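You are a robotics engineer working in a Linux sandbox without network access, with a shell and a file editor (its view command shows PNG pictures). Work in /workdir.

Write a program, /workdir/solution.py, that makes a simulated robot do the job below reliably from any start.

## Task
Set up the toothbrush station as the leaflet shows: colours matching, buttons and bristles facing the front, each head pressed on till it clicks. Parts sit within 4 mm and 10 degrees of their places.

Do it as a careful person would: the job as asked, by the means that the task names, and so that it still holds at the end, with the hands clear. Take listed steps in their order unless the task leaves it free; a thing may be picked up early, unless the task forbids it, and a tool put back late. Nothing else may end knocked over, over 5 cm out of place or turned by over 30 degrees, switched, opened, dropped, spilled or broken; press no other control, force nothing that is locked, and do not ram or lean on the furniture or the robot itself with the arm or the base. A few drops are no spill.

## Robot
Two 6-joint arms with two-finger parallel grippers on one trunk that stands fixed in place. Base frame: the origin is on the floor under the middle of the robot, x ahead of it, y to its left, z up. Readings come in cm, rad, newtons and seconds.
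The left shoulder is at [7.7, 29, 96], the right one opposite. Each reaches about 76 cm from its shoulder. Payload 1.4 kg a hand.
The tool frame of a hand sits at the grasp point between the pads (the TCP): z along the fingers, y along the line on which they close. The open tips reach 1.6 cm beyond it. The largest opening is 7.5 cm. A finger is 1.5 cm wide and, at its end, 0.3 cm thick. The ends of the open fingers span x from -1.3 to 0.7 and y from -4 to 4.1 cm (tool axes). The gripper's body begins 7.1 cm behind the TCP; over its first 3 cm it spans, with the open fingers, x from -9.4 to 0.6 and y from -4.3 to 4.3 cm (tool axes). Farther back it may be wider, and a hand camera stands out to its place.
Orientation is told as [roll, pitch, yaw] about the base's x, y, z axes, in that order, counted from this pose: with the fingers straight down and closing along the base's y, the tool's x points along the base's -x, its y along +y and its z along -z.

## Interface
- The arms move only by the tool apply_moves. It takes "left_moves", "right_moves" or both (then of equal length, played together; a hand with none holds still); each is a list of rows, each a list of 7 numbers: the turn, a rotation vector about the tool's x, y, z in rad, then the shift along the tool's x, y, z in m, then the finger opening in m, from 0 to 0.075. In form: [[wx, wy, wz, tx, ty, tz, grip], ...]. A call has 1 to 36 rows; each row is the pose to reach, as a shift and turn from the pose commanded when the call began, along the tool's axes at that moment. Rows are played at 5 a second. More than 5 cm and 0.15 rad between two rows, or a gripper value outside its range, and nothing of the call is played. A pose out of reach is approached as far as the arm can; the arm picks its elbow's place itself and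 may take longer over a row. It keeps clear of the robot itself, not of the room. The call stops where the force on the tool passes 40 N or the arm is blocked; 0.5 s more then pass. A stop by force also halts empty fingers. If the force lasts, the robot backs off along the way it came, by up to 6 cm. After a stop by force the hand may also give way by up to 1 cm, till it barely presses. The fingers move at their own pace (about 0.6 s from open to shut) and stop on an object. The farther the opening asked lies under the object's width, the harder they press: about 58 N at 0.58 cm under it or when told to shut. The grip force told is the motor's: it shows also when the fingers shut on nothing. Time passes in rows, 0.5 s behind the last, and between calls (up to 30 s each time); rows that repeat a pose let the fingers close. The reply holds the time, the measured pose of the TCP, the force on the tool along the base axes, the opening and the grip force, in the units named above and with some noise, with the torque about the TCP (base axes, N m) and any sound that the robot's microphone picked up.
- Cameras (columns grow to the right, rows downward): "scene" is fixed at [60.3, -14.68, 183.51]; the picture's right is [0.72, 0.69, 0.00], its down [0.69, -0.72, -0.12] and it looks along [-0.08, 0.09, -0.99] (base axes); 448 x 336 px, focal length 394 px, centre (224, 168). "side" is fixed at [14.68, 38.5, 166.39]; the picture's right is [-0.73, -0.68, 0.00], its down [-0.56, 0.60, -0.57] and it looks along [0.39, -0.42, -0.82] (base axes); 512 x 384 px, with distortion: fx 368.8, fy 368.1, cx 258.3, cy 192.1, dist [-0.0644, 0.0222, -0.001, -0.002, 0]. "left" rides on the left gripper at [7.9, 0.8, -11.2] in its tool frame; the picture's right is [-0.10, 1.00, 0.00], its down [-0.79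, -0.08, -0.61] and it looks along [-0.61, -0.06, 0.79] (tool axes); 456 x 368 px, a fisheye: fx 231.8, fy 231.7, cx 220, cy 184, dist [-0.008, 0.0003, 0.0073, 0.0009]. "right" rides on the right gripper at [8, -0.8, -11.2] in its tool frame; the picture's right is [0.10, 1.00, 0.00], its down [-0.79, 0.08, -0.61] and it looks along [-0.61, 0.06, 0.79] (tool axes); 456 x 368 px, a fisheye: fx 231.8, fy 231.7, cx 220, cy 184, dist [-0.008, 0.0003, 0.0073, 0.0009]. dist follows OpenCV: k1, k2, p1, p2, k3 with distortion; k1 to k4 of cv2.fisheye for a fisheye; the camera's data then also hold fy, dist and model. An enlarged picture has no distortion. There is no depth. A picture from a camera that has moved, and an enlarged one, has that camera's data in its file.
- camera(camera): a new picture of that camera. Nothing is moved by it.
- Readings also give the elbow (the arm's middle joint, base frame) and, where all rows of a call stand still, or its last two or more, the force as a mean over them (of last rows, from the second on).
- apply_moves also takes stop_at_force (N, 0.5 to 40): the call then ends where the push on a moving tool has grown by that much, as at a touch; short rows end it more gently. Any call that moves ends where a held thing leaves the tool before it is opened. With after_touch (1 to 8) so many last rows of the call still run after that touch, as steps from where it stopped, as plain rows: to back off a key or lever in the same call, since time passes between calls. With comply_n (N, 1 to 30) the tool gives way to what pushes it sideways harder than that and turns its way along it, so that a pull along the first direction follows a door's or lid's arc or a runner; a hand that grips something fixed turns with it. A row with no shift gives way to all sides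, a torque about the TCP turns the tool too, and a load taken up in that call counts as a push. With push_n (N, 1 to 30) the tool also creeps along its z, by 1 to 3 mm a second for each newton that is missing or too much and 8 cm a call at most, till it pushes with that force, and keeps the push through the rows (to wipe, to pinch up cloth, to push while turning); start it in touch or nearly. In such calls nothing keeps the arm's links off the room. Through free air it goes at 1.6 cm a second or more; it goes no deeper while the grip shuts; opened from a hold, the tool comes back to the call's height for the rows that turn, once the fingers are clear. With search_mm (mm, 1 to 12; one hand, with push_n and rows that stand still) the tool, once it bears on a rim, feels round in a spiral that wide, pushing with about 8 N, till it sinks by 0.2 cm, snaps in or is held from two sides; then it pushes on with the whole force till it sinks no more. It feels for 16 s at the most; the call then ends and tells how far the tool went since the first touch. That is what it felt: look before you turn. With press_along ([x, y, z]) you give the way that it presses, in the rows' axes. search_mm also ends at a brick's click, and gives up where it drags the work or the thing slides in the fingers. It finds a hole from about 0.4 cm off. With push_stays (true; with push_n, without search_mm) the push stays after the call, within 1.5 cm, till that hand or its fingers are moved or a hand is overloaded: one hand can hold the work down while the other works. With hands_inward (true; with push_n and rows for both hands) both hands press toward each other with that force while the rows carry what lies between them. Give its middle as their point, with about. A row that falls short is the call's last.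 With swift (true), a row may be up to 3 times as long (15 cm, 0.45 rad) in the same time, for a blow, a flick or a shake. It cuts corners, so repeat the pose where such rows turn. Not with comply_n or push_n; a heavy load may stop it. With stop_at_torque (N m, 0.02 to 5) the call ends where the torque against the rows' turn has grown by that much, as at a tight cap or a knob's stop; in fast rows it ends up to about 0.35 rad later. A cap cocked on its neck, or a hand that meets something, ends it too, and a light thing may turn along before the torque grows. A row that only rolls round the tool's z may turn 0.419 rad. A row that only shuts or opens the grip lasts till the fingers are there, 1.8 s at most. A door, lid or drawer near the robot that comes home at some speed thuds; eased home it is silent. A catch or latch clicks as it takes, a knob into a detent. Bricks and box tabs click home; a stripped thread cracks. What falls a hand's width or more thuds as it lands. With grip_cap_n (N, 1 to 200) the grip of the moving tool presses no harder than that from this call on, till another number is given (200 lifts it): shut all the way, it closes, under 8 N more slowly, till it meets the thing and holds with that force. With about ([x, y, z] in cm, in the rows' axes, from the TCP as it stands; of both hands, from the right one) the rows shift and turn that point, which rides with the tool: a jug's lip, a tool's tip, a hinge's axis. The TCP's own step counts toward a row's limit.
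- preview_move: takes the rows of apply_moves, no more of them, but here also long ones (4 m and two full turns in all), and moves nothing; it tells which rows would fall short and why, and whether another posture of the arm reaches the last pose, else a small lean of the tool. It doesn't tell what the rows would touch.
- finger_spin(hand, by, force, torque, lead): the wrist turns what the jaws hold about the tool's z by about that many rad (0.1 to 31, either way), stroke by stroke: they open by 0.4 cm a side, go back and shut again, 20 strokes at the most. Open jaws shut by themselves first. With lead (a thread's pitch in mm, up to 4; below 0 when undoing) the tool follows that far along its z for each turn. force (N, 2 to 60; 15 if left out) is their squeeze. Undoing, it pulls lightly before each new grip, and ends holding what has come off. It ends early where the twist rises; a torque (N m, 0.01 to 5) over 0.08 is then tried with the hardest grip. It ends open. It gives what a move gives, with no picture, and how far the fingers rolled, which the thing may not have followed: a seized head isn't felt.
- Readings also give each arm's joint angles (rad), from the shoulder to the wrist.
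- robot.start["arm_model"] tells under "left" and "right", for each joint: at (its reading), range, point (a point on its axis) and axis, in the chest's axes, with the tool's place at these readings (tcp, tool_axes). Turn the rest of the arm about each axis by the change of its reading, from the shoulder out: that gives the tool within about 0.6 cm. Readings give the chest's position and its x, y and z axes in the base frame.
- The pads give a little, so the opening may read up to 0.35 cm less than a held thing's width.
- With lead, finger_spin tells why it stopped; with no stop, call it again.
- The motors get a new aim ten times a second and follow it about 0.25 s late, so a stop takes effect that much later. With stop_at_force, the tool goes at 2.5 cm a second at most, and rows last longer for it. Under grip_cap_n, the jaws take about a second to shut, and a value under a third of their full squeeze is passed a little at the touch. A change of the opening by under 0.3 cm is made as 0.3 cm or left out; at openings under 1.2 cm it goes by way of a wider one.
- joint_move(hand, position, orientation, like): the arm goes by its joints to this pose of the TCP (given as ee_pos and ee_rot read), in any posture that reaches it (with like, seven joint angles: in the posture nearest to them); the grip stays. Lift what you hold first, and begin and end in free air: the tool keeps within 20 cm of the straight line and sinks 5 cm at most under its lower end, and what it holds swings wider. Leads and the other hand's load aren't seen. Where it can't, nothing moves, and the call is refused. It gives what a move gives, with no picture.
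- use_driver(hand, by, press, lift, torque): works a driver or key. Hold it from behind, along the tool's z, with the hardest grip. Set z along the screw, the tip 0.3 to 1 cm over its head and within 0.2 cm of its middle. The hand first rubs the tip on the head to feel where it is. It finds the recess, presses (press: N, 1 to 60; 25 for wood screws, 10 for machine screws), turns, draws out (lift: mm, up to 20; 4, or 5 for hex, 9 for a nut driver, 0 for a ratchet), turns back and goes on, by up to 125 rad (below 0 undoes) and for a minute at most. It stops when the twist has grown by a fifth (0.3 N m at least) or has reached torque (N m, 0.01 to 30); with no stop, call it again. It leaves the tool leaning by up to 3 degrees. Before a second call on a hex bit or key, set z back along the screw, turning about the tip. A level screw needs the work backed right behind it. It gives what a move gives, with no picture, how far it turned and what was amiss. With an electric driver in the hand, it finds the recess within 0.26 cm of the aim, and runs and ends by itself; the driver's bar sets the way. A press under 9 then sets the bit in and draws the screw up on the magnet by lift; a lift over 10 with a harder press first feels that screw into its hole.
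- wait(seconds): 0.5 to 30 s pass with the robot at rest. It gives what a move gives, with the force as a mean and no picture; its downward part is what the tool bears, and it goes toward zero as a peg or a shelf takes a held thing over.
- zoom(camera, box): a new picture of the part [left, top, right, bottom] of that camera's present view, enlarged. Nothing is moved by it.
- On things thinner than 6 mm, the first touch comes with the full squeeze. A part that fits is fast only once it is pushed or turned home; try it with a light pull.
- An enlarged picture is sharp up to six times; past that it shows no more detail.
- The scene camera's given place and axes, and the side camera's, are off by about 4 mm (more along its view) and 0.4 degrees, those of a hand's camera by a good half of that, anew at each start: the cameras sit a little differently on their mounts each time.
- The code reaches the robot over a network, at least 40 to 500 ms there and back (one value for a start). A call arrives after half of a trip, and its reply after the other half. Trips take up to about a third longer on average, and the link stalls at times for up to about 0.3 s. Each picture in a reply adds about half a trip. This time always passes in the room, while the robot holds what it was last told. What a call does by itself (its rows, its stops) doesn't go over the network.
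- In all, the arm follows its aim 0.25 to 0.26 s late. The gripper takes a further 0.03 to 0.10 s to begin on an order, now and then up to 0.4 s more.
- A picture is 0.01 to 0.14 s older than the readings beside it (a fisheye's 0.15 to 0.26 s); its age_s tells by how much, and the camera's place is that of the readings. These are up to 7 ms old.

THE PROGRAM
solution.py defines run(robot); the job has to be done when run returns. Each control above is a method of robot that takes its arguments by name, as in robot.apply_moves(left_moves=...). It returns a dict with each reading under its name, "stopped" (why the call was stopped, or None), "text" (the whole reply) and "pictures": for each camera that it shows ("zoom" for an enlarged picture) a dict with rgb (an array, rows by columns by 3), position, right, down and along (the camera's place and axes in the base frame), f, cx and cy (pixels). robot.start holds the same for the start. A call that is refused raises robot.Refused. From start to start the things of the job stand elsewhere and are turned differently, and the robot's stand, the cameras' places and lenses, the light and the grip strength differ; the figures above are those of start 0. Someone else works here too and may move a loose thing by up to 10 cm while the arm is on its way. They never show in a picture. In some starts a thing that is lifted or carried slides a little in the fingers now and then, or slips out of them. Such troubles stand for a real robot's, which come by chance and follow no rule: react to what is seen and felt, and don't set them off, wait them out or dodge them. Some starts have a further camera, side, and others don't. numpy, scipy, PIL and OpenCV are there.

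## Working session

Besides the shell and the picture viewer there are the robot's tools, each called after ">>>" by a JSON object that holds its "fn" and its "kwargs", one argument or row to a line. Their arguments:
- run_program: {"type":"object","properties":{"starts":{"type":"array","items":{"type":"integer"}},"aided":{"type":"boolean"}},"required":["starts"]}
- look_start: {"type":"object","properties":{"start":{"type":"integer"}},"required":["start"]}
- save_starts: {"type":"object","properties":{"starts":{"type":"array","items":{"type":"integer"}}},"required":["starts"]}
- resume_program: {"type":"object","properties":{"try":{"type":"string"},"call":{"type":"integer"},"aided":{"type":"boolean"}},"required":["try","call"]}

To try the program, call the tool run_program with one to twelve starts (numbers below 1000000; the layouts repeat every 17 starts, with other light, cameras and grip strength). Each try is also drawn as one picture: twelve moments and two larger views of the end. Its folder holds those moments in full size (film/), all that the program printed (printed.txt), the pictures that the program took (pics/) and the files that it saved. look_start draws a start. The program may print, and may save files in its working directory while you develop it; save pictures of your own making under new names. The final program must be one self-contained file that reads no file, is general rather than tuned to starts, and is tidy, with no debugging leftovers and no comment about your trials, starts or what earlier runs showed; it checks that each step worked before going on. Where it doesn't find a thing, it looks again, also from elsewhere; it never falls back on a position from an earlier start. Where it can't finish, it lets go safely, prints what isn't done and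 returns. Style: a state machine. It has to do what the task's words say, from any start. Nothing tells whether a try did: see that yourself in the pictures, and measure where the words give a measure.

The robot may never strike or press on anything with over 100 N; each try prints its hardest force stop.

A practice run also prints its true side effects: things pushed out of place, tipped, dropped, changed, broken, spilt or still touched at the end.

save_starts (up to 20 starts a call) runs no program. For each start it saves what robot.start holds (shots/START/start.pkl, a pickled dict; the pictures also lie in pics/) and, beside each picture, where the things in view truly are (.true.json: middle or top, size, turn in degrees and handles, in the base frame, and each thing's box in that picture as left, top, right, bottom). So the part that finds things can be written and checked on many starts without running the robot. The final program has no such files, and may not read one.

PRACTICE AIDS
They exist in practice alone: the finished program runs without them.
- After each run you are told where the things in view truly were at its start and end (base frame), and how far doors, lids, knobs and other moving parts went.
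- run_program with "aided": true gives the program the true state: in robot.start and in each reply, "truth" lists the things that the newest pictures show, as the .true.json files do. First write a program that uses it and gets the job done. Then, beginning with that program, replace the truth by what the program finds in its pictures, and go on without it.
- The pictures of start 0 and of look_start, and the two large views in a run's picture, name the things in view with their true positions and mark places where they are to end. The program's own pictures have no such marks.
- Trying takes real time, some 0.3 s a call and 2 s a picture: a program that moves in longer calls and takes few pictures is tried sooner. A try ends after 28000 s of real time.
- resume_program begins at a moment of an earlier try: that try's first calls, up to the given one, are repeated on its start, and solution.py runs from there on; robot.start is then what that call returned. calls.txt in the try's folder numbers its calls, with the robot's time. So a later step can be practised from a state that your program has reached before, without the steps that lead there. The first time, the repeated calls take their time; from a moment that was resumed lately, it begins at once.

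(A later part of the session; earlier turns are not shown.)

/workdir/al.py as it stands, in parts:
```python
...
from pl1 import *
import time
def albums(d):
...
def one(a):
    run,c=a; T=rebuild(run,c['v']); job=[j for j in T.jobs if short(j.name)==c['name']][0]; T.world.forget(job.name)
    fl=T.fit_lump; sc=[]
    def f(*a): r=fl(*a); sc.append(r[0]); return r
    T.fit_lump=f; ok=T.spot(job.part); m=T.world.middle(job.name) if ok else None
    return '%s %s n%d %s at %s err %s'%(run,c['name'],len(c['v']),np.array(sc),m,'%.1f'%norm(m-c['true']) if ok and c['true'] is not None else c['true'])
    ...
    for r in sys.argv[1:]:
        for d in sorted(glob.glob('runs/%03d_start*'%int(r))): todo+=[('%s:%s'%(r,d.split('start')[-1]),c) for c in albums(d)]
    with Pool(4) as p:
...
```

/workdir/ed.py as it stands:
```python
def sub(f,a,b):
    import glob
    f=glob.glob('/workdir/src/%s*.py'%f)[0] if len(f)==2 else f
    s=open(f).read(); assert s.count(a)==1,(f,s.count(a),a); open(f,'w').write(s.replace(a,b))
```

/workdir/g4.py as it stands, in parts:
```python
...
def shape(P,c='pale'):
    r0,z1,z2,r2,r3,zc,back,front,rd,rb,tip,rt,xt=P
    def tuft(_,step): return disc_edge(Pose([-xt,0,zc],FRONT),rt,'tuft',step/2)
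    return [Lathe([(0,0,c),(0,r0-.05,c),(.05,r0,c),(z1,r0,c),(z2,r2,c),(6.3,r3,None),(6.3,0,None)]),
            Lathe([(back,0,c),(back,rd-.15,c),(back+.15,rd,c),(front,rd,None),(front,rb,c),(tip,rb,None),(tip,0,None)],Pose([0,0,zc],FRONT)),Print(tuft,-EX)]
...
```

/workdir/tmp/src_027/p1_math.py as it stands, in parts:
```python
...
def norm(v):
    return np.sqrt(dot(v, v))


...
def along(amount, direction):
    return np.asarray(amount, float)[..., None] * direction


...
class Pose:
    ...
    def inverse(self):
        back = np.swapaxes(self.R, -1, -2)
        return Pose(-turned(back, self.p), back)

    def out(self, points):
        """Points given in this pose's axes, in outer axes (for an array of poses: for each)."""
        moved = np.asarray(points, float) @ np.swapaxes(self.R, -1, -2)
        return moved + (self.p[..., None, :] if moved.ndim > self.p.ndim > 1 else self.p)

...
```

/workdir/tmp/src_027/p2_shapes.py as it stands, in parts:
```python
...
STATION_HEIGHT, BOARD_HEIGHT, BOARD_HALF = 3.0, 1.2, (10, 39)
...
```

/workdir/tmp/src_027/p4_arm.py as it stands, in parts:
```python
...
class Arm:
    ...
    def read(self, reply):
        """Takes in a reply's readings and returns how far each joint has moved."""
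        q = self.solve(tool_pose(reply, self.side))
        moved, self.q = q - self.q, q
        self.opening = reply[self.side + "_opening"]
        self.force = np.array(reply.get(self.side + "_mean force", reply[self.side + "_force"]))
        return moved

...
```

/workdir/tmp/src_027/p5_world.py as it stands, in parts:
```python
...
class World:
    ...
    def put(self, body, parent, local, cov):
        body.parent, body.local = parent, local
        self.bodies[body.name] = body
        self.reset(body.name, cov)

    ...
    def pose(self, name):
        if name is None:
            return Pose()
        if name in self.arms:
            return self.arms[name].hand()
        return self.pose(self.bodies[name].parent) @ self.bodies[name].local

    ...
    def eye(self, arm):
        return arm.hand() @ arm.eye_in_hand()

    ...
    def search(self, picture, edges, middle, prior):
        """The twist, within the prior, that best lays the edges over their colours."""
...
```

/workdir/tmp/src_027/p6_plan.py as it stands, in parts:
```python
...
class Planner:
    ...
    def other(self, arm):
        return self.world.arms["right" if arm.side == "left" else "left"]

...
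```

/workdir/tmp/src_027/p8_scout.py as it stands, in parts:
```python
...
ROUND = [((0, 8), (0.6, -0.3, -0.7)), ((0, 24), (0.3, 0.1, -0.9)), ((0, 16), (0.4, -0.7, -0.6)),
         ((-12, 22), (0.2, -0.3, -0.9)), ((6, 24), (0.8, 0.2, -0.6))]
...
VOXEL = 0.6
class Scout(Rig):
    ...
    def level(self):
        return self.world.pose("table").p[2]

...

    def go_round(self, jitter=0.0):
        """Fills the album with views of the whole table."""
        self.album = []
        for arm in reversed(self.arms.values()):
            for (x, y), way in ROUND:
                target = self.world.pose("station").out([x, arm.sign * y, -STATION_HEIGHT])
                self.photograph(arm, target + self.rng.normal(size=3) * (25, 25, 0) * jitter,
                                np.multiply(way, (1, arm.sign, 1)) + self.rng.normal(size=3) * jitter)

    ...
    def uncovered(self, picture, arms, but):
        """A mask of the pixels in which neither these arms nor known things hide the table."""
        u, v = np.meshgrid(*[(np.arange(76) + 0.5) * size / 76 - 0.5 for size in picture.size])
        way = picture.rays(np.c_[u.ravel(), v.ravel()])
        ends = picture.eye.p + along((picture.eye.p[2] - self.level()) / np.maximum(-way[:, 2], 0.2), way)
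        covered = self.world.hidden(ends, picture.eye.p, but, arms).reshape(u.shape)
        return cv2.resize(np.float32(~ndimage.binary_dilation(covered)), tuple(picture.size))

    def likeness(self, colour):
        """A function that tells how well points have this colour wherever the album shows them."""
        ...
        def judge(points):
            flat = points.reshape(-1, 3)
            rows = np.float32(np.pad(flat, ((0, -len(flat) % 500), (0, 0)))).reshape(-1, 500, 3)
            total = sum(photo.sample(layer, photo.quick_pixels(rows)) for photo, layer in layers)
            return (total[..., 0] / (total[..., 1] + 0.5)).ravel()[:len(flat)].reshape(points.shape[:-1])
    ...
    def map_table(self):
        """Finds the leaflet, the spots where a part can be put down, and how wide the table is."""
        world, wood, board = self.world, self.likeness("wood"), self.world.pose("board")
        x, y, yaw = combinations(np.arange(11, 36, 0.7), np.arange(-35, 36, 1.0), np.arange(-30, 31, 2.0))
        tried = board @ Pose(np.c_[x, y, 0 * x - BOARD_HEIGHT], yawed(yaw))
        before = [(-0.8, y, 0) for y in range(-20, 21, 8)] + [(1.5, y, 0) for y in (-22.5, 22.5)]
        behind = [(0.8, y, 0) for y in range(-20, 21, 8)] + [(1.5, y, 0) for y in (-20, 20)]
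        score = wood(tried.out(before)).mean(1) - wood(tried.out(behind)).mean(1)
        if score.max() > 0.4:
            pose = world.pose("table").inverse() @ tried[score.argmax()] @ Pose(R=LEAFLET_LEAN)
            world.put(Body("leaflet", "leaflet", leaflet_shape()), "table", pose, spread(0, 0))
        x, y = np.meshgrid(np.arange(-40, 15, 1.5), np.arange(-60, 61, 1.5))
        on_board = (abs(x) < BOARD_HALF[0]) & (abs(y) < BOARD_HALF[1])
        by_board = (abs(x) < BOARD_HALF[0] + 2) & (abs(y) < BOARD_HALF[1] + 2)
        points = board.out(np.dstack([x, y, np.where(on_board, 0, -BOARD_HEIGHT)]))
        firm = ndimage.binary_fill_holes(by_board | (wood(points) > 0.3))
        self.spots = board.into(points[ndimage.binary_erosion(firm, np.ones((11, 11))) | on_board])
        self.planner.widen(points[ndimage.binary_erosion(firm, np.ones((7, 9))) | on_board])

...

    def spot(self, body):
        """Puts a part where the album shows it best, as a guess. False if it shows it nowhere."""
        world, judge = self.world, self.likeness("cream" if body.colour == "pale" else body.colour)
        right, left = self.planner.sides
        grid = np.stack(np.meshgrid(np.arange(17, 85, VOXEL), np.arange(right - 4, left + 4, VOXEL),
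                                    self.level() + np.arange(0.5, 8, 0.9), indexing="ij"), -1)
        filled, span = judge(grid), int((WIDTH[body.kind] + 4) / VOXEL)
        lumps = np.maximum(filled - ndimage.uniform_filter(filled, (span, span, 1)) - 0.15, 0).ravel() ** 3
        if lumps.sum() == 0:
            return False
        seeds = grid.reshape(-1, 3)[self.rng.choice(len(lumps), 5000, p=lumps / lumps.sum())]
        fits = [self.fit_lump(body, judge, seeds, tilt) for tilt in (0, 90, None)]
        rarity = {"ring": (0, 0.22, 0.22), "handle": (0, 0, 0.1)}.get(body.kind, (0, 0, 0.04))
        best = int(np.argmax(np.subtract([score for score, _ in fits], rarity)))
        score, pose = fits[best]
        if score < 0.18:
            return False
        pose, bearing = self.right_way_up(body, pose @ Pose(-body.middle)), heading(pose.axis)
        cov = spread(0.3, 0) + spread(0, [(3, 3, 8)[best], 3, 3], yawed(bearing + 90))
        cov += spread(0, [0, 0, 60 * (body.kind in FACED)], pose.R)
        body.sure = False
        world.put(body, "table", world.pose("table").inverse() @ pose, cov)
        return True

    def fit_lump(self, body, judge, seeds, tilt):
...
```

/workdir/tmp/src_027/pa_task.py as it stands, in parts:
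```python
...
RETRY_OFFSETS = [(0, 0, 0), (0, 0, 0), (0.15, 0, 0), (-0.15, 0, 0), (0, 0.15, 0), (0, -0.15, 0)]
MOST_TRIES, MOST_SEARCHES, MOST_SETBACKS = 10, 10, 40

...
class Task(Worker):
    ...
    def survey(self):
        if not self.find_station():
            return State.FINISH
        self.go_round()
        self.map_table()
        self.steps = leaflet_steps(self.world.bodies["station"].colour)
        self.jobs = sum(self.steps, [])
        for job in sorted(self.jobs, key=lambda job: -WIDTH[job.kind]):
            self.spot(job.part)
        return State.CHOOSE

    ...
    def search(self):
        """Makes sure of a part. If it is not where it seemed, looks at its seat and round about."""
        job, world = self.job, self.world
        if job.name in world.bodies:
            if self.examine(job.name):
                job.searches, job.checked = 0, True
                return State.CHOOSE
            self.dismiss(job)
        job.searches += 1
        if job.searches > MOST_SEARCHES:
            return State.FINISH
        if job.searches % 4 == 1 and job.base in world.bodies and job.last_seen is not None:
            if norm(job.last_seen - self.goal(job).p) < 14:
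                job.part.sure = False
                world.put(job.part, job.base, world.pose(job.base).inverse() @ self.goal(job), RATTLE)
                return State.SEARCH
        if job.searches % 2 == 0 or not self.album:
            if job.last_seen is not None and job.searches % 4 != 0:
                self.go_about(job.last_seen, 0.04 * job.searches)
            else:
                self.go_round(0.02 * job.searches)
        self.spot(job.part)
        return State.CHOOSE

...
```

```bash
cd /workdir && cp -r src tmp/src_027b && python3 - <<'E'
from ed import sub
sub('p8','''    def uncovered(self, picture, arms, but):
        """A mask of the pixels in which neither these arms nor known things hide the table."""''','''    def uncovered(self, picture, arms, but, height=0.0):
        """A mask of the pixels in which neither these arms nor known things hide what is this high over the table."""''')
sub('p8','''ends = picture.eye.p + along((picture.eye.p[2] - self.level()) / np.maximum(-way[:, 2], 0.2), way)''','''ends = picture.eye.p + along((picture.eye.p[2] - self.level() - height) / np.maximum(-way[:, 2], 0.2), way)''')
sub('p8','''    def likeness(self, colour):
        """A function that tells how well points have this colour wherever the album shows them."""''','''    def likeness(self, colour, off_fixtures=False):
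        """A function that tells how well points have this colour wherever the album shows them, and
        what to assume where it does not. The station and the board's holders may be left out."""''')
sub('p8','''            shown[[0, -1]] =''','''            if off_fixtures:
                shown *= self.uncovered(photo, [], [], BOARD_HEIGHT + 0.1)
            shown[[0, -1]] =''')
sub('p8','''        def judge(points):''','''        def judge(points, unseen=0.0):''')
sub('p8','''return (total[..., 0] / (total[..., 1] + 0.5)).ravel()''','''return ((total[..., 0] + 0.5 * unseen) / (total[..., 1] + 0.5)).ravel()''')
sub('p8','''self.likeness("cream" if body.colour == "pale" else body.colour)''','''self.likeness("cream" if body.colour == "pale" else body.colour, OFF and body.colour == "pale")''')
sub('p8','''0.8 * judge(poses.out(outer)).mean(1)''','''0.8 * judge(poses.out(outer), UNSEEN).mean(1)''')
sub('p8','''HEADROOM = 12.0''','''import os; OFF=int(os.environ.get('OFF',0)); UNSEEN=float(os.environ.get('UNSEEN',0))
HEADROOM = 12.0''')
E
sed -i 's/for c in albums(d)\]/for c in albums(d) if os.environ.get("ONLY","") in c["name"]]/; s/^import time/import time,os/; s/Pool(4)/Pool(2)/' al.py
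export OMP_NUM_THREADS=1 ONLY=head; OFF=1 UNSEEN=0 python3 al.py 25 26 27 > tmp/a1.txt 2>&1;  OFF=0 UNSEEN=1 python3 al.py 25 26 27 > tmp/a2.txt 2>&1; OFF=1 UNSEEN=1 python3 al.py 25 26 27 > tmp/a3.txt 2>&1; paste <(grep head tmp/al_old.txt | sed 's/ at .*err/ /' ) <(cut -d' ' -f4- tmp/a1.txt| sed 's/ at .*err/ /') <(cut -d' ' -f4- tmp/a2.txt| sed 's/ at .*err/ /') <(cut -d' ' -f4- tmp/a3.txt)
```

```text
25:42 head-t n8 [0.41 0.7  0.57]  0.2	[0.44 0.74 0.7 ]  0.2	[0.29 0.65 0.55]  0.3	[0.22 0.67 0.63] at [ 49.76 -12.02  76.17] err 0.2
26:1 head-t n8 [0.48 0.53 0.55]  28.6	[0.5  0.49 0.6 ]  1.7	[0.35 0.43 0.41]  29.0	[0.31 0.36 0.34] at [64.67 -2.16 75.21] err 18.3
26:1 head-t n20 [0.44 0.54 0.52]  36.4	[0.46 0.49 0.5 ]  21.9	[0.37 0.48 0.47]  29.4	[0.39 0.46 0.44] at [63.77 -9.9  75.3 ] err 22.1
26:1 head-t n8 [0.49 0.52 0.55]  7.3	[0.51 0.54 0.57]  7.0	[0.37 0.4  0.39]  11.2	[0.35 0.39 0.4 ] at [55.99  7.12 77.79] err 7.9
26:1 head-t n20 [0.55 0.53 0.52]  7.1	[0.57 0.48 0.55]  7.3	[0.44 0.5  0.48]  34.7	[0.35 0.42 0.42] at [68.11 24.8  75.41] err 27.6
26:1 head-t n8 [0.58 0.5  0.52]  0.9	[0.62 0.51 0.68]  4.1	[0.5  0.38 0.41]  0.9	[0.45 0.35 0.46] at [49.22  5.58 82.93] err 1.0
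26:1 head-t n8 [0.45 0.6  0.55]  0.2	[0.44 0.63 0.66]  0.2	[0.31 0.5  0.49]  0.3	[0.3  0.5  0.46] at [54.54 13.63 76.53] err 0.3
26:1 head-t n8 [0.46 0.67 0.61]  0.1	[0.46 0.69 0.62]  0.4	[0.33 0.61 0.57]  0.2	[0.32 0.59 0.55] at [48.66 32.68 76.21] err 0.3
26:1 head-p n8 [0.52 0.56 0.6 ]  43.4	[0.44 0.67 0.64]  0.3	[0.35 0.53 0.5 ]  0.3	[0.32 0.53 0.55] at [55.56 -0.85 76.07] err 0.1
26:1 head-p n8 [0.4  0.63 0.53]  0.6	[0.42 0.71 0.64]  0.7	[0.33 0.57 0.5 ]  0.3	[0.33 0.6  0.56] at [45.49 -6.99 76.43] err 0.4
26:7 head-p n8 [0.75 0.46 0.58]  0.5	[0.73 0.47 0.58]  0.4	[0.68 0.41 0.51]  0.7	[0.67 0.41 0.51] at [ 49.83 -23.57  79.07] err 0.5
26:8 head-p n8 [0.53 0.48 0.52]  9.4	[0.41 0.46 0.65]  3.6	[0.31 0.37 0.39]  10.2	[0.31 0.37 0.36] at [72.07  4.19 75.49] err 9.3
26:8 head-p n20 [0.45 0.5  0.57]  25.7	[0.45 0.49 0.49]  10.5	[0.37 0.46 0.54]  25.7	[0.39 0.44 0.42] at [71.15 12.15 75.42] err 10.5
26:8 head-p n8 [0.47 0.52 0.5 ]  5.7	[0.54 0.57 0.57]  6.3	[0.34 0.34 0.37]  12.6	[0.33 0.36 0.35] at [ 74.31 -21.42  75.72] err 29.4
26:8 head-p n20 [0.42 0.5  0.49]  10.6	[0.44 0.56 0.6 ]  0.3	[0.31 0.45 0.45]  10.6	[0.32 0.45 0.43] at [71.4  12.16 75.08] err 10.7
26:8 head-p n8 [0.44 0.45 0.55]  1.7	[0.46 0.64 0.65]  0.3	[0.32 0.4  0.4 ]  0.8	[0.35 0.41 0.43] at [63.07  6.14 75.78] err 0.5
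26:8 head-y n8 [0.67 0.47 0.52]  0.2	[0.66 0.44 0.51]  0.5	[0.6  0.41 0.45]  0.2	[0.6  0.4  0.42] at [ 63.35 -21.65  79.02] err 0.2
26:8 head-p n8 [0.47 0.45 0.53]  None	[0.43 0.62 0.61]  None	[0.34 0.41 0.41]  None	[0.32 0.44 0.42] at [62.98  6.14 76.26] err None
26:8 head-p n8 [0.6  0.54 0.57]  None	[0.43 0.57 0.63]  None	[0.4  0.41 0.44]  None	[0.3  0.39 0.48] at [63.26  9.16 77.62] err None
26:8 head-p n20 [0.48 0.48 0.52]  None	[0.45 0.46 0.53]  None	[0.32 0.46 0.45]  None	[0.33 0.44 0.41] at [71.59 12.13 74.93] err None
26:8 head-p n8 [0.46 0.52 0.56]  None	[0.43 0.63 0.63]  None	[0.33 0.44 0.37]  None	[0.3 0.4 0.4] at [62.79  5.8  76.26] err None
26:8 head-p n20 [0.49 0.49 0.5 ]  None	[0.5  0.48 0.49]  None	[0.4  0.43 0.47]  None	[0.4  0.45 0.41] at [71.65 12.19 74.89] err None
26:8 head-p n8 [0.5  0.48 0.6 ]  None	[0.48 0.68 0.63]  None	[0.33 0.4  0.45]  None	[0.33 0.47 0.49] at [63.38  5.8  75.78] err None
27:55 head-t n8 [0.46 0.45 0.58]  None	[0.45 0.44 0.49]  None	[0.28 0.37 0.36]  None	[0.26 0.34 0.31] at [73.18 12.44 74.72] err None
27:55 head-t n20 [0.41 0.5  0.51]  None	[0.4  0.49 0.49]  None	[0.37 0.42 0.43]  None	[0.33 0.44 0.45] at [69.73 24.22 75.15] err None
27:55 head-t n8 [0.5  0.52 0.59]  None	[0.46 0.5  0.56]  None	[0.3  0.37 0.4 ]  None	[0.24 0.33 0.34] at [71.02 16.17 75.44] err None
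27:55 head-t n20 [0.44 0.49 0.62]  None	[0.44 0.49 0.47]  None	[0.32 0.43 0.46]  None	[0.32 0.44 0.41] at [70.01 24.02 74.96] err None
27:55 head-t n8 [0.53 0.52 0.62]  None	[0.37 0.44 0.45]  None	[0.33 0.35 0.36]  None	[0.23 0.35 0.36] at [69.2  23.21 75.63] err None
```

```bash
cd /workdir && python3 - <<'E'
from ed import sub
sub('p5','''if other.name not in but and other.kind != "leaflet":''','''if other.name not in but:''')
sub('p8','''self.uncovered(photo, [], ["station", "board"])''','''self.uncovered(photo, [], ["station", "board", "leaflet"])''')
E
export OMP_NUM_THREADS=1 ONLY=head; OFF=1 UNSEEN=0.5 python3 al.py 25 26 27 > tmp/a2.txt 2>&1; OFF=1 UNSEEN=1 python3 al.py 25 26 27 > tmp/a3.txt 2>&1; paste <(cat tmp/a2.txt) <(cut -d' ' -f4- tmp/a3.txt)
```

```text
25:42 head-t n8 [0.24 0.7  0.62] at [ 49.78 -12.11  76.24] err 0.2	[0.19 0.67 0.58] at [ 49.77 -11.82  76.16] err 0.3
26:1 head-t n8 [0.46 0.41 0.42] at [49.13  5.62 82.67] err 0.8	[0.35 0.25 0.35] at [49.12  5.61 82.8 ] err 0.9
26:1 head-t n20 [0.28 0.51 0.49] at [ 63.85 -10.19  75.12] err 22.4	[0.23 0.39 0.37] at [ 63.92 -10.1   75.06] err 22.4
26:1 head-t n8 [0.48 0.51 0.53] at [55.12  6.75 78.22] err 6.9	[0.38 0.44 0.46] at [55.8   7.06 77.95] err 7.7
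26:1 head-t n20 [0.51 0.46 0.46] at [49.17  5.62 82.61] err 0.7	[0.41 0.35 0.38] at [49.14  5.65 82.59] err 0.7
26:1 head-t n8 [0.57 0.45 0.55] at [49.37  5.59 82.8 ] err 0.8	[0.48 0.34 0.45] at [49.33  5.58 82.8 ] err 0.8
26:1 head-t n8 [0.31 0.59 0.58] at [54.6  13.62 76.29] err 0.0	[0.19 0.49 0.45] at [54.58 13.62 76.27] err 0.0
26:1 head-t n8 [0.39 0.61 0.62] at [48.54 32.88 75.9 ] err 0.2	[0.32 0.58 0.57] at [48.67 32.73 76.26] err 0.3
26:1 head-p n8 [0.25 0.59 0.56] at [55.37 -1.02 76.2 ] err 0.2	[0.2  0.52 0.51] at [55.36 -0.83 75.92] err 0.2
26:1 head-p n8 [0.37 0.65 0.61] at [45.36 -6.99 76.52] err 0.6	[0.32 0.61 0.56] at [45.52 -7.08 76.55] err 0.5
26:7 head-p n8 [0.71 0.48 0.56] at [ 49.9  -23.65  78.91] err 0.4	[0.68 0.34 0.51] at [ 49.87 -23.65  78.94] err 0.4
26:8 head-p n8 [0.16 0.47 0.48] at [71.34  4.39 76.18] err 8.5	[0.05 0.32 0.32] at [72.22  6.85 75.05] err 9.4
26:8 head-p n20 [0.35 0.53 0.48] at [71.43 11.79 75.22] err 10.5	[0.31 0.41 0.37] at [71.6  11.92 75.05] err 10.7
26:8 head-p n8 [0.26 0.44 0.39] at [72.78  2.25 74.95] err 10.5	[0.14 0.29 0.32] at [ 75.47 -25.46  76.07] err 33.6
26:8 head-p n20 [0.33 0.52 0.53] at [71.49 11.56 75.08] err 10.4	[0.29 0.41 0.42] at [71.58 11.59 74.86] err 10.5
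26:8 head-p n8 [0.32 0.5  0.46] at [63.07  6.08 76.  ] err 0.4	[0.16 0.41 0.41] at [63.14  5.99 75.8 ] err 0.4
26:8 head-y n8 [0.66 0.53 0.51] at [ 63.45 -21.62  79.02] err 0.3	[0.62 0.38 0.46] at [ 63.36 -21.61  78.89] err 0.4
26:8 head-p n8 [0.2  0.56 0.53] at [62.71  6.12 76.77] err None	[0.13 0.44 0.44] at [63.    5.57 76.31] err None
26:8 head-p n8 [0.24 0.52 0.58] at [62.69  8.99 77.92] err None	[0.19 0.4  0.47] at [63.32  8.67 76.73] err None
26:8 head-p n20 [0.37 0.52 0.5 ] at [71.75 12.1  74.92] err None	[0.33 0.43 0.41] at [71.44 11.96 75.02] err None
26:8 head-p n8 [0.3  0.5  0.46] at [62.74  5.37 76.28] err None	[0.22 0.39 0.36] at [62.85  6.05 76.55] err None
26:8 head-p n20 [0.3  0.52 0.52] at [71.98 11.72 74.7 ] err None	[0.27 0.41 0.34] at [71.44 12.12 75.09] err None
26:8 head-p n8 [0.18 0.55 0.53] at [62.99  5.63 76.32] err None	[0.12 0.45 0.4 ] at [62.78  6.18 76.85] err None
27:55 head-t n8 [0.17 0.4  0.4 ] at [70.92  8.3  76.65] err None	[0.06 0.22 0.26] at [68.17 26.72 75.42] err None
27:55 head-t n20 [0.2  0.49 0.5 ] at [70.01 24.29 74.91] err None	[0.13 0.39 0.37] at [70.04 24.91 74.78] err None
27:55 head-t n8 [0.19 0.41 0.41] at [72.1  13.6  75.31] err None	[0.11 0.25 0.25] at [70.91 18.09 75.11] err None
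27:55 head-t n20 [0.38 0.48 0.46] at [70.11 23.98 74.88] err None	[0.32 0.34 0.33] at [69.63 24.83 74.98] err None
27:55 head-t n8 [0.27 0.42 0.42] at [71.65 15.64 75.11] err None	[0.23 0.26 0.23] at [69.55 24.22 75.2 ] err None
```

```bash
cd /workdir && python3 - <<'E'
from ed import sub
sub('p8','''            shown = photo.uncovered * self.uncovered(photo, [], ["station", "board", "leaflet"])
            if off_fixtures:
                shown *= self.uncovered(photo, [], [], BOARD_HEIGHT + 0.1)
''','''            shown = photo.uncovered * self.uncovered(photo, [], ["board"] + ["station", "leaflet"] * (not off_fixtures))
            if off_fixtures:
                shown *= self.uncovered(photo, [], [], BOARD_HEIGHT + 0.1)
''')
E
export OMP_NUM_THREADS=1 ONLY=; OFF=1 UNSEEN=1 python3 al.py 25 26 27 > tmp/a3.txt 2>&1; paste <(sed 's/ at .*err/ /' tmp/al_old.txt) <(cut -d' ' -f4- tmp/a3.txt)
```

```text
25:38 pH n8 [0.26 0.69 0.68]  0.4	[0.2  0.65 0.64] at [46.4  41.53 75.35] err 0.5
25:42 yH n8 [0.29 0.63 0.63]  0.5	[0.24 0.58 0.58] at [45.66 41.64 75.68] err 2.4
25:42 yH n8 [0.32 0.65 0.64]  0.9	[0.26 0.6  0.59] at [40.83 -0.7  76.37] err 1.0
25:42 head-t n8 [0.41 0.7  0.57]  0.2	[0.19 0.66 0.64] at [ 49.68 -11.97  76.56] err 0.4
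26:0 pH n8 [0.23 0.54 0.51]  0.6	[0.17 0.49 0.48] at [52.02 19.86 76.52] err 0.6
26:0 pH n8 [0.1  0.2  0.25]  None	[-0.14 -0.04  0.05] at None err None
26:0 pH n8 [0.09 0.18 0.24]  None	[-0.14 -0.06  0.04] at None err None
26:0 pH n20 [0.1  0.16 0.23]  None	[0.03 0.12 0.17] at None err None
26:0 pH n8 [0.02 0.07 0.06]  None	[-0.25 -0.18 -0.19] at None err None
26:0 pH n20 [0.11 0.16 0.26]  None	[0.05 0.13 0.24] at [50.68  1.88 79.84] err None
26:0 pH n8 [0.06 0.16 0.28]  None	[-0.1  -0.08 -0.03] at None err None
26:1 ring-y n8 [0.59 0.67 0.71]  0.5	[0.55 0.63 0.66] at [48.58 -6.92 76.16] err 0.3
26:1 ring-y n8 [0.65 0.73 0.68]  0.4	[0.61 0.69 0.62] at [48.95 -6.79 76.26] err 0.4
26:1 ring-p n8 [0.59 0.6  0.63]  0.3	[0.52 0.54 0.57] at [52.93 -1.85 76.33] err 0.3
26:1 head-t n8 [0.48 0.53 0.55]  28.6	[0.32 0.19 0.34] at [49.06  5.43 82.77] err 0.9
26:1 head-t n20 [0.44 0.54 0.52]  36.4	[0.23 0.19 0.3 ] at [51.48  6.46 80.08] err 2.9
26:1 head-t n8 [0.49 0.52 0.55]  7.3	[0.36 0.42 0.44] at [58.53  7.65 75.7 ] err 11.3
26:1 head-t n20 [0.55 0.53 0.52]  7.1	[0.37 0.27 0.38] at [49.25  5.78 82.63] err 0.7
26:1 head-t n8 [0.58 0.5  0.52]  0.9	[0.46 0.34 0.46] at [49.4   5.6  82.83] err 0.9
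26:1 head-t n8 [0.45 0.6  0.55]  0.2	[0.19 0.45 0.47] at [54.63 13.67 76.43] err 0.2
26:1 head-t n8 [0.46 0.67 0.61]  0.1	[0.32 0.59 0.57] at [48.63 32.68 76.15] err 0.2
26:1 head-p n8 [0.52 0.56 0.6 ]  43.4	[0.19 0.57 0.53] at [55.66 -0.94 76.08] err 0.2
26:1 head-p n8 [0.4  0.63 0.53]  0.6	[0.33 0.58 0.58] at [45.43 -6.9  76.62] err 0.6
26:10 pH n8 [0.25 0.66 0.65]  0.4	[0.2  0.62 0.61] at [45.95 20.57 77.17] err 0.7
26:10 pH n8 [0.25 0.64 0.6 ]  2.5	[0.2  0.6  0.58] at [45.55 20.68 76.69] err 0.5
26:10 pH n8 [0.27 0.65 0.65]  0.3	[0.22 0.6  0.58] at [45.57 20.72 76.82] err 0.4
26:11 pH n8 [0.26 0.61 0.66]  0.5	[0.2  0.56 0.6 ] at [43.21 34.54 76.65] err 0.5
26:11 pH n8 [0.25 0.59 0.64]  0.4	[0.21 0.54 0.59] at [42.89 34.7  76.46] err 0.5
26:11 tH n8 [0.19 0.52 0.62]  4.5	[0.15 0.47 0.53] at [39.53 52.52 76.14] err 1.9
26:11 tH n8 [0.18 0.52 0.57]  0.5	[0.11 0.47 0.54] at [40.9  52.53 76.13] err 0.5
26:11 tH n8 [0.16 0.51 0.58]  0.5	[0.1  0.46 0.55] at [39.85 53.   76.04] err 0.5
26:11 yH n8 [0.15 0.54 0.51]  0.8	[0.04 0.44 0.47] at [68.91 37.6  75.51] err 0.6
26:3 pH n8 [0.18 0.67 0.66]  0.7	[0.11 0.63 0.61] at [44.11 31.79 76.74] err 0.8
26:3 tH n8 [0.24 0.63 0.62]  2.4	[0.16 0.57 0.56] at [38.87 41.3  77.15] err 2.2
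26:3 ring-p n8 [0.75 0.78 0.8 ]  1.0	[0.41 0.56 0.53] at [45.26 17.7  77.14] err 2.8
26:3 ring-p n8 [0.61 0.77 0.74]  0.3	[0.34 0.57 0.52] at [41.86 16.61 80.18] err 1.7
26:3 ring-p n8 [0.62 0.76 0.75]  0.6	[0.33 0.55 0.57] at [42.63 16.59 79.11] err 1.0
26:3 ring-p n20 [0.39 0.65 0.63]  0.7	[0.21 0.33 0.28] at [65.2  15.11 79.28] err 22.2
26:3 ring-p n8 [0.65 0.69 0.74]  0.4	[0.41 0.48 0.5 ] at [43.98 17.4  78.04] err 1.0
26:5 pH n8 [0.25 0.58 0.56]  0.5	[0.19 0.51 0.53] at [41.23 24.76 76.95] err 0.5
26:5 tH n8 [0.27 0.6  0.62]  3.4	[0.17 0.55 0.58] at [45.   32.09 77.06] err 0.3
26:5 tH n8 [0.14 0.71 0.69]  1.5	[0.05 0.66 0.64] at [59.13  8.26 75.56] err 3.7
26:5 pH n8 [0.22 0.56 0.57]  0.6	[0.17 0.52 0.51] at [41.15 24.56 77.09] err 0.5
26:5 pH n8 [0.22 0.58 0.55]  0.5	[0.17 0.53 0.5 ] at [40.9  24.65 77.34] err 0.7
26:7 ring-t n8 [0.71 0.79 0.74]  0.2	[0.53 0.59 0.58] at [44.47 -0.59 78.97] err 0.2
26:7 ring-p n8 [0.43 0.48 0.52]  1.2	[0.34 0.4  0.39] at [53.14 -4.14 77.38] err 1.0
26:7 ring-p n8 [0.63 0.7  0.75]  0.3	[0.55 0.61 0.64] at [53.72 -3.26 75.71] err 0.1
26:7 ring-p n8 [0.48 0.61 0.61]  1.6	[0.4  0.51 0.5 ] at [53.63 -3.36 76.2 ] err 0.6
26:7 ring-p n20 [0.45 0.49 0.48]  0.4	[0.39 0.43 0.44] at [53.64 -4.09 76.29] err 0.7
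26:7 head-p n8 [0.75 0.46 0.58]  0.5	[0.67 0.32 0.53] at [ 49.99 -23.99  78.48] err 0.7
26:7 timer n8 [0.13 0.25 0.26]  None	[-0.06  0.01  0.02] at None err None
26:7 timer n20 [0.05 0.1  0.08]  None	[0.01 0.05 0.05] at None err None
26:7 timer n8 [0.1  0.2  0.18]  None	[-0.05  0.02 -0.01] at None err None
26:7 timer n20 [0.08 0.11 0.11]  None	[-0.    0.04  0.04] at None err None
26:7 timer n8 [0.09 0.15 0.14]  None	[-0.09 -0.   -0.03] at None err None
26:8 tH n8 [0.23 0.64 0.63]  0.6	[0.18 0.6  0.57] at [41.75  1.43 75.75] err 0.5
26:8 ring-t n8 [0.72 0.78 0.75]  0.3	[0.68 0.73 0.7 ] at [ 50.7  -12.68  76.33] err 0.3
26:8 ring-y n8 [0.74 0.7  0.7 ]  0.5	[0.67 0.63 0.63] at [ 72.   -14.39  75.01] err 0.4
26:8 ring-y n8 [0.73 0.73 0.72]  1.0	[0.68 0.67 0.65] at [ 72.13 -14.6   75.12] err 1.0
26:8 head-p n8 [0.53 0.48 0.52]  9.4	[0.04 0.11 0.32] at [63.36  9.36 77.04] err 3.9
26:8 head-p n20 [0.45 0.5  0.57]  25.7	[0.31 0.31 0.38] at [62.42  9.78 78.46] err 4.8
26:8 head-p n8 [0.47 0.52 0.5 ]  5.7	[0.12 0.27 0.2 ] at [ 68.77 -18.36  77.96] err 24.8
26:8 head-p n20 [0.42 0.5  0.49]  10.6	[0.3  0.35 0.35] at [33.33 20.19 74.71] err 33.0
26:8 head-p n8 [0.44 0.45 0.55]  1.7	[0.15 0.38 0.46] at [62.95  6.48 77.43] err 1.7
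26:8 head-y n8 [0.67 0.47 0.52]  0.2	[0.62 0.38 0.45] at [ 63.43 -21.73  78.98] err 0.2
26:8 head-p n8 [0.47 0.45 0.53]  None	[0.08 0.45 0.45] at [62.95  6.25 76.41] err None
26:8 head-p n8 [0.6  0.54 0.57]  None	[0.18 0.31 0.51] at [62.39  9.81 78.75] err None
26:8 head-p n20 [0.48 0.48 0.52]  None	[0.33 0.39 0.36] at [ 33.5  -21.91  75.72] err None
26:8 head-p n8 [0.46 0.52 0.56]  None	[0.22 0.38 0.39] at [63.48  7.1  75.95] err None
26:8 head-p n20 [0.49 0.49 0.5 ]  None	[0.27 0.32 0.27] at [ 33.6  -38.9   75.48] err None
26:8 head-p n8 [0.5  0.48 0.6 ]  None	[0.09 0.47 0.46] at [63.4   5.7  75.74] err None
27:55 tH n8 [0.24 0.58 0.58]  2.0	[0.19 0.53 0.57] at [44.31 19.71 77.16] err 1.9
27:55 tH n8 [0.3  0.59 0.62]  0.6	[0.24 0.54 0.58] at [42.43 15.81 76.14] err 0.5
27:55 head-t n8 [0.46 0.45 0.58]  None	[0.06 0.22 0.2 ] at [ 30.52 -41.34  76.92] err None
27:55 head-t n20 [0.41 0.5  0.51]  None	[0.13 0.25 0.18] at [30.12 -3.38 78.35] err None
27:55 head-t n8 [0.5  0.52 0.59]  None	[0.12 0.25 0.23] at [29.07 23.16 74.26] err None
27:55 head-t n20 [0.44 0.49 0.62]  None	[0.32 0.25 0.25] at [ 29.44 -27.62  79.24] err None
27:55 head-t n8 [0.53 0.52 0.62]  None	[0.23 0.25 0.21] at [30.87 18.69 76.79] err None
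27:59 ring-y n8 [0.72 0.75 0.69]  0.1	[0.68 0.7  0.65] at [ 54.67 -19.31  75.74] err 0.3
27:66 pH n8 [0.33 0.51 0.52]  0.6	[0.28 0.46 0.48] at [41.55 16.43 76.04] err 0.6
27:66 ring-p n8 [0.53 0.52 0.64]  0.3	[0.48 0.45 0.58] at [59.49 -8.8  75.98] err 0.2
```

```bash
cd /workdir && export OMP_NUM_THREADS=1; (OFF=1 UNSEEN=1 python3 sv.py 27:51 27:52 27:53 27:56 27:57 27:58 27:62 27:64 | grep "^    " > tmp/s1.txt) & (OFF=0 UNSEEN=0 python3 sv.py 27:51 27:52 27:53 27:56 27:57 27:58 27:62 27:64 | grep "^    " > tmp/s0.txt); wait; cat tmp/s0.txt; echo; cat tmp/s1.txt
```

```text
     hand:0.7/0 hand:0.3/0 hand:0.7/0 ring:0.3/0 ring:0.1/0 ring:0.5/0 head:0.5/0 head:0.5/0 head:0.3/0 time:0.2/0 beak:1.2/0
     hand:0.7/0 hand:0.4/0 hand:0.6/0 ring:0.3/0 ring:0.2/0 ring:0.5/0 head:0.3/0 head:0.3/0 head:0.0/0 time:0.4/0 beak:0.5/1
     hand:0.8/0 hand:0.8/0 hand:0.6/0 ring:0.3/0 ring:0.1/0 ring:0.5/0 head:0.4/0 head:0.3/0 head:0.5/0 time:0.3/0 beak:1.4/0
     hand:0.5/0 hand:0.1/0 hand:2.2/0 ring:0.4/0 ring:0.1/0 ring:0.5/0 head:0.3/0 head:0.3/0 head:0.2/0 time:0.4/0 beak:1.2/0
     hand:0.8/0 hand:0.7/0 hand:0.8/0 ring:0.2/0 ring:0.2/0 ring:0.3/0 head:0.3/0 head:0.3/0 head:0.3/0 time:0.3/0 beak:1.7/32
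     hand:0.7/0 hand:0.3/0 hand:2.2/0 ring:0.3/0 ring:0.2/0 ring:0.4/0 head:0.3/0 head:0.4/0 head:0.0/0 time:0.1/0 beak:1.0/1
     hand:0.8/0 hand:0.8/0 hand:2.1/0 ring:0.3/0 ring:0.2/0 ring:0.4/0 head:0.3/0 head:0.2/0 head:0.1/0 time:0.6/0 beak:1.4/0
     hand:0.8/0 hand:0.7/0 hand:0.8/0 ring:0.4/0 ring:0.2/0 ring:0.4/0 head:0.4/0 head:0.5/0 head:0.2/0 time:0.6/0 beak:2.7/0

     hand:0.5/0 hand:0.6/0 hand:0.3/0 ring:0.4/0 ring:0.2/0 ring:0.3/0 head:0.4/0 head:0.2/0 head:0.6/0 time:0.2/0 beak:1.2/0
     hand:0.6/0 hand:0.2/0 hand:0.6/0 ring:0.3/0 ring:0.2/0 ring:0.5/0 head:0.2/0 head:0.5/0 head:0.6/0 time:0.3/0 beak:2.5/24
     hand:1.1/0 hand:0.7/0 hand:2.1/0 ring:0.5/0 ring:0.2/0 ring:0.4/0 head:0.4/0 head:0.6/0 head:0.3/0 time:0.3/0 beak:1.6/0
     hand:0.8/0 hand:0.3/0 hand:0.7/0 ring:0.4/0 ring:0.2/0 ring:0.3/0 head:0.4/0 head:0.2/0 head:0.4/0 time:0.4/0 beak:1.3/0
     hand:0.7/0 hand:0.3/0 hand:2.2/0 ring:0.1/0 ring:0.1/0 ring:0.3/0 head:0.5/0 head:0.3/0 head:0.6/0 time:0.3/0 beak:1.7/32
     hand:0.6/0 hand:0.6/0 hand:0.7/0 ring:0.4/0 ring:0.2/0 ring:0.5/0 head:0.6/0 head:0.6/0 head:0.2/0 time:0.2/0 beak:0.9/1
     hand:0.9/0 hand:0.7/0 hand:2.1/0 ring:0.4/0 ring:0.2/0 ring:0.4/0 head:0.4/0 head:0.2/0 head:0.2/0 time:0.3/0 beak:1.6/0
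     hand:0.5/0 hand:0.4/0 hand:0.8/0 ring:0.5/0 ring:0.2/0 ring:0.4/0 head:0.1/0 head:0.5/0 head:0.6/0 time:0.4/0 beak:1.6/0
```

```bash
cd /workdir && python3 - <<'E'
from ed import sub
sub('p8','''import os; OFF=int(os.environ.get('OFF',0)); UNSEEN=float(os.environ.get('UNSEEN',0))
''','''OUTSKIRTS = [((10, 6), (0.3, -0.6, -0.8)), ((-12, 46), (0.1, 0.5, -0.9)), ((10, 46), (0.5, 0.4, -0.8))]
''')
sub('p8','''    def go_round(self, jitter=0.0):
        """Fills the album with views of the whole table."""''','''    def go_round(self, views, jitter=0.0):
        """Fills the album with these views of the table, on either side."""''')
sub('p8','''for (x, y), way in ROUND:''','''for (x, y), way in views:''')
sub('p8','''    def likeness(self, colour, off_fixtures=False):
        """A function that tells how well points have this colour wherever the album shows them, and
        what to assume where it does not. The station and the board's holders may be left out."""''','''    def likeness(self, colour, wary=False):
        """A function that tells how well points have this colour wherever the album shows them, or else
        that they lack it. A wary one ignores the pale fixtures, and takes nothing unseen to lack it."""''')
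sub('p8','''["station", "leaflet"] * (not off_fixtures))
            if off_fixtures:''','''["station", "leaflet"] * (not wary))
            if wary:''')
sub('p8','''        def judge(points, unseen=0.0):''','''        def judge(points, lack=False):''')
sub('p8','''            return ((total[..., 0] + 0.5 * unseen) / (total[..., 1] + 0.5)).ravel()[:len(flat)].reshape(points.shape[:-1])''','''            share = (total[..., 0] + 0.5 * (wary and lack)) / (total[..., 1] + 0.5)
            return (1 - share if lack else share).ravel()[:len(flat)].reshape(points.shape[:-1])''')
sub('p8','''score = judge(inside).mean(1) - 0.8 * judge(poses.out(outer), UNSEEN).mean(1)''','''score = judge(inside).mean(1) + 0.8 * (judge(poses.out(outer), lack=True).mean(1) - 1)''')
sub('p8','''    def spot(self, body):
        """Puts a part where the album shows it best, as a guess. False if it shows it nowhere."""
        world, judge = self.world, self.likeness("cream" if body.colour == "pale" else body.colour, OFF and body.colour == "pale")
''','''    def spot(self, body, on_fixtures=False):
        """Puts a part where the album shows it best, as a guess, if it shows it at all. A pale part
        is not sought on the pale fixtures unless that is asked for."""
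        world = self.world
        judge = self.likeness("cream", not on_fixtures) if body.colour == "pale" else self.likeness(body.colour)
''')
sub('p8','''        if lumps.sum() == 0:
            return False''','''        if lumps.sum() == 0:
            return''')
sub('p8','''        if score < 0.18:
            return False''','''        if score < 0.18:
            return''')
sub('p8','''        world.put(body, "table", world.pose("table").inverse() @ pose, cov)
        return True
''','''        world.put(body, "table", world.pose("table").inverse() @ pose, cov)
''')
sub('p8','''np.ones((7, 9))) | on_board])''','''np.ones((7, 5))) | on_board])''')
sub('p8','''np.arange(right - 4, left + 4, VOXEL)''','''np.arange(right - 2, left + 2, VOXEL)''')
sub('pa','''        self.go_round()
''','''        self.go_round(ROUND)
''')
sub('pa','''                self.go_round(0.02 * job.searches)
        self.spot(job.part)''','''                self.go_round(ROUND + OUTSKIRTS, 0.01 * job.searches)
        self.spot(job.part, on_fixtures=job.searches in (7, 10, 11, 14))''')
sub('pa','''MOST_TRIES, MOST_SEARCHES, MOST_SETBACKS = 10, 10, 40''','''MOST_TRIES, MOST_SEARCHES, MOST_SETBACKS = 10, 14, 40''')
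E
sed -i 's/ok=T.spot(job.part);/T.spot(job.part); ok=job.name in T.world.bodies;/' al.py; grep -n "def probes" -A22 src/p2_shapes.py
```

```text
121:    def probes(self, colour):
122-        """Points within its stretches of this colour, and points just outside it."""
123-        around = round_about(0, 1)[0][::2]
124-        inner, outer = [], [(self.z[0] - 0.7) * EZ, (self.z[-1] + 0.7) * EZ] * 2
125-        for low, high, own in zip(self.z, self.z[1:], self.colours):
126-            for z in low + spaced(high - low, 1.2) * (high - low) if own == colour and high - low > 0.4 else ():
127-                around = around @ yawed(36)
128-                inner += list(0.7 * self.radius_at(z) * around + z * EZ)
129-                outer += list((self.radius_at(z) + 0.8) * around + z * EZ)
130-        return self.pose.out(inner), self.pose.out(outer)
131-
132-    def distance(self, points):
133-        at = self.pose.into(points)
134-        z = np.clip(at[..., 2], self.z[0], self.z[-1])
135-        inner = np.clip(z, self.z[0] + 0.15, self.z[-1] - 0.15)
136-        radial = norm(at[..., :2]) - self.radius_at(inner)
137-        beyond = np.maximum(self.z[0] - at[..., 2], at[..., 2] - self.z[-1])
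138-        return (np.hypot(np.maximum(radial, 0), np.maximum(beyond, 0))
139-                + np.minimum(np.maximum(radial, beyond), 0))
140-
141-
142-class Block:
143-    """A box between two corners. It shows its top's edges, or else its outline."""
```

```bash
cd /workdir && cat > slid.py <<'E'
import glob,re,sys,numpy as np
tot=0
for d in sorted(glob.glob('/workdir/runs/0[0-9][0-9]_*')):
    if int(d.split('/')[-1][:3])<int(sys.argv[1]): continue
    try: L=open(d+'/log.txt').read().split('\n')
    except: continue
    st='';job='';held=False
    for i,l in enumerate(L):
        if l.startswith('== '):
            st=l.split()[1]; held=st in('ALIGN',)or st=='STAGE'
            if st!='PLAN' and len(l.split())>3: job=l.split()[3]
        if st=='FETCH' and 'g0.00' in l and 'grip_cap' in l: held=True
        if held and l.startswith('v'):
            m=re.search(r'\*%s:([\d.]+)/(\d+)/(\d+)'%job,l); e=re.search(r' %s d\[([^\]]*)\] (T\[([^\]]*)\] yaw (\S+) tilt (\d+)/(\d+))?'%job,l)
            if not m or not e: continue
            tot+=1; dd=np.array(e.group(1).split(),float); T=np.array((e.group(3) or '0 0 0').split(),float); tl=abs(int(e.group(5) or 0)-int(e.group(6) or 0))
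            if np.linalg.norm(dd)>6 or np.linalg.norm(T)>9 or tl>6: print(d.split('/')[-1],st,l[:4],m.group(0),e.group(0))
print(tot)
E
python3 slid.py 23 | cut -c1-150
```

```text
023_start19 ALIGN v148 *timer:0.71/3/85  timer d[-1.5  1.3  1.8] T[ 0 -1  0] yaw 90/20 tilt 1/179
023_start19 ALIGN v149 *timer:0.98/3/45  timer d[ 0.1 -0.6  0.2] T[ 0 -1  0] yaw 90/20 tilt 1/179
023_start19 ALIGN v150 *timer:0.72/2/85  timer d[-1.2 -0.  -0.7] T[-1 -1 -1] yaw 90/20 tilt 1/179
023_start19 ALIGN v151 *timer:0.91/2/44  timer d[ 0.1 -0.4  0.3] T[-1 -1  0] yaw 90/20 tilt 1/179
023_start19 ALIGN v152 *timer:0.72/2/85  timer d[0.7 0.3 0.2] T[ 0 -1  0] yaw 90/20 tilt 0/180
023_start19 ALIGN v153 *timer:0.95/6/44  timer d[-0.1 -0.3 -1.4] T[3 0 2] yaw 90/20 tilt 0/179
026_start1 FETCH v088 *ring-y:0.95/2/43  ring-y d[ 0.3 -0.  -0.5] T[ 0 -2  1] yaw -8/167 tilt 1/180
026_start1 FETCH v103 *ring-y:0.98/3/41  ring-y d[ 0.6 -0.1 -1.5] T[ 0 -2  3] yaw 82/175 tilt 2/179
026_start1 ALIGN v104 *ring-y:0.98/1/41  ring-y d[ 1.2 -0.6 -1.6] T[-1 -3  2] yaw 50/144 tilt 0/179
026_start1 ALIGN v105 *ring-y:1.00/2/24  ring-y d[ 0.5  1.9 -0.7] T[-1 -1  0] yaw 50/144 tilt 1/179
026_start1 ALIGN v106 *ring-y:1.00/1/41  ring-y d[ 0.5 -0.1  0.5] T[ 0 -1  1] yaw 50/143 tilt 0/180
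026_start1 ALIGN v107 *ring-y:0.91/1/23  ring-y d[0.  0.1 0. ] T[ 0 -1  1] yaw 50/143 tilt 0/180
026_start3 ALIGN v061 *pH:0.76/2/45  pH d[-0.4  0.6  0.5] T[ 0 -1 42] yaw -69/-4 tilt 1/4
026_start3 ALIGN v062 *pH:0.75/6/75  pH d[  0.2   1.1 -24.9] T[ 0  1 17] yaw -3/-4 tilt 4/4
026_start3 ALIGN v063 *pH:0.95/3/81  pH d[ -1.3   2.5 -15.5] T[-1  1  1] yaw -1/-1 tilt 1/2
026_start7 ALIGN v077 *ring-t:0.92/2/39  ring-t d[1.6 7.  0.3] T[ 2  7 -1] yaw 70/64 tilt 4/2
026_start7 ALIGN v078 *ring-t:1.00/3/20  ring-t d[-0.7 -6.9  1.3] T[1 0 0] yaw 70/64 tilt 4/2
026_start7 ALIGN v216 *timer:0.66/5/59  timer d[ -9.9 -21.4 -12.8] T[ 0 -2 -1] yaw -170/168 tilt 2/0
026_start8 STAGE v040 *pH:0.94/3/161  pH d[ -1.3   5.8 -10.6] T[-1 -2  0] yaw -168/-66 tilt 90/90
026_start8 FETCH v118 *ring-t:0.71/3/38  ring-t d[ 0.4 -0.1  0.2] T[ 0 -1  3] yaw -122/1 tilt 4/180
026_start8 ALIGN v119 *ring-t:0.84/1/37  ring-t d[-0.8  1.  -0.3] T[0 0 1] yaw 170/-67 tilt 1/177
026_start8 ALIGN v120 *ring-t:1.00/1/18  ring-t d[ 0.1 -0.9 -0.1] T[ 0 -1  0] yaw 170/-67 tilt 1/177
026_start8 ALIGN v121 *ring-t:0.76/1/38  ring-t d[1.  1.4 0.2] T[ 0 -2  0] yaw 170/-67 tilt 1/178
026_start8 ALIGN v122 *ring-t:1.00/2/18  ring-t d[-0.   0.6  0.1] T[ 0 -1  0] yaw 170/-67 tilt 1/178
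027_start56 ALIGN v040 *pH:0.88/2/93  pH d[ 7.4  0.4 -8.5] T[ 0 -1  1] yaw -1/-1 tilt 5/5
027_start56 FETCH v082 *ring-p:1.00/2/33  ring-p d[ 2.5 -2.   7.5] T[0 1 4] yaw -131/0 tilt 2/1
027_start59 FETCH v097 *ring-y:0.77/3/39  ring-y d[0.7 0.1 1.3] T[0 1 0] yaw -98/-30 tilt 2/180
027_start59 ALIGN v098 *ring-y:0.82/1/39  ring-y d[ 0.2 -1.9 -0.1] T[1 0 0] yaw -80/-12 tilt 0/178
027_start59 ALIGN v099 *ring-y:0.96/1/23  ring-y d[-0.3 -0.2  0.2] T[0 0 0] yaw -80/-12 tilt 0/178
027_start59 ALIGN v100 *ring-y:0.79/1/39  ring-y d[ 0.2 -0.1  0.5] T[ 0 -1  0] yaw -80/-11 tilt 0/178
027_start59 ALIGN v101 *ring-y:0.88/1/26  ring-y d[-0.2 -0.1  0.1] T[ 0 -1  0] yaw -80/-11 tilt 0/178
027_start59 FETCH v137 *head-y:0.17/3/46  head-y d[-0.5  0.  -0.8] T[ 3  1 30] yaw 10/23 tilt 1/5
027_start59 ALIGN v138 *head-y:0.92/6/87  head-y d[ -2.4   3.7 -28. ] T[1 2 1] yaw 12/13 tilt 5/6
1802
```

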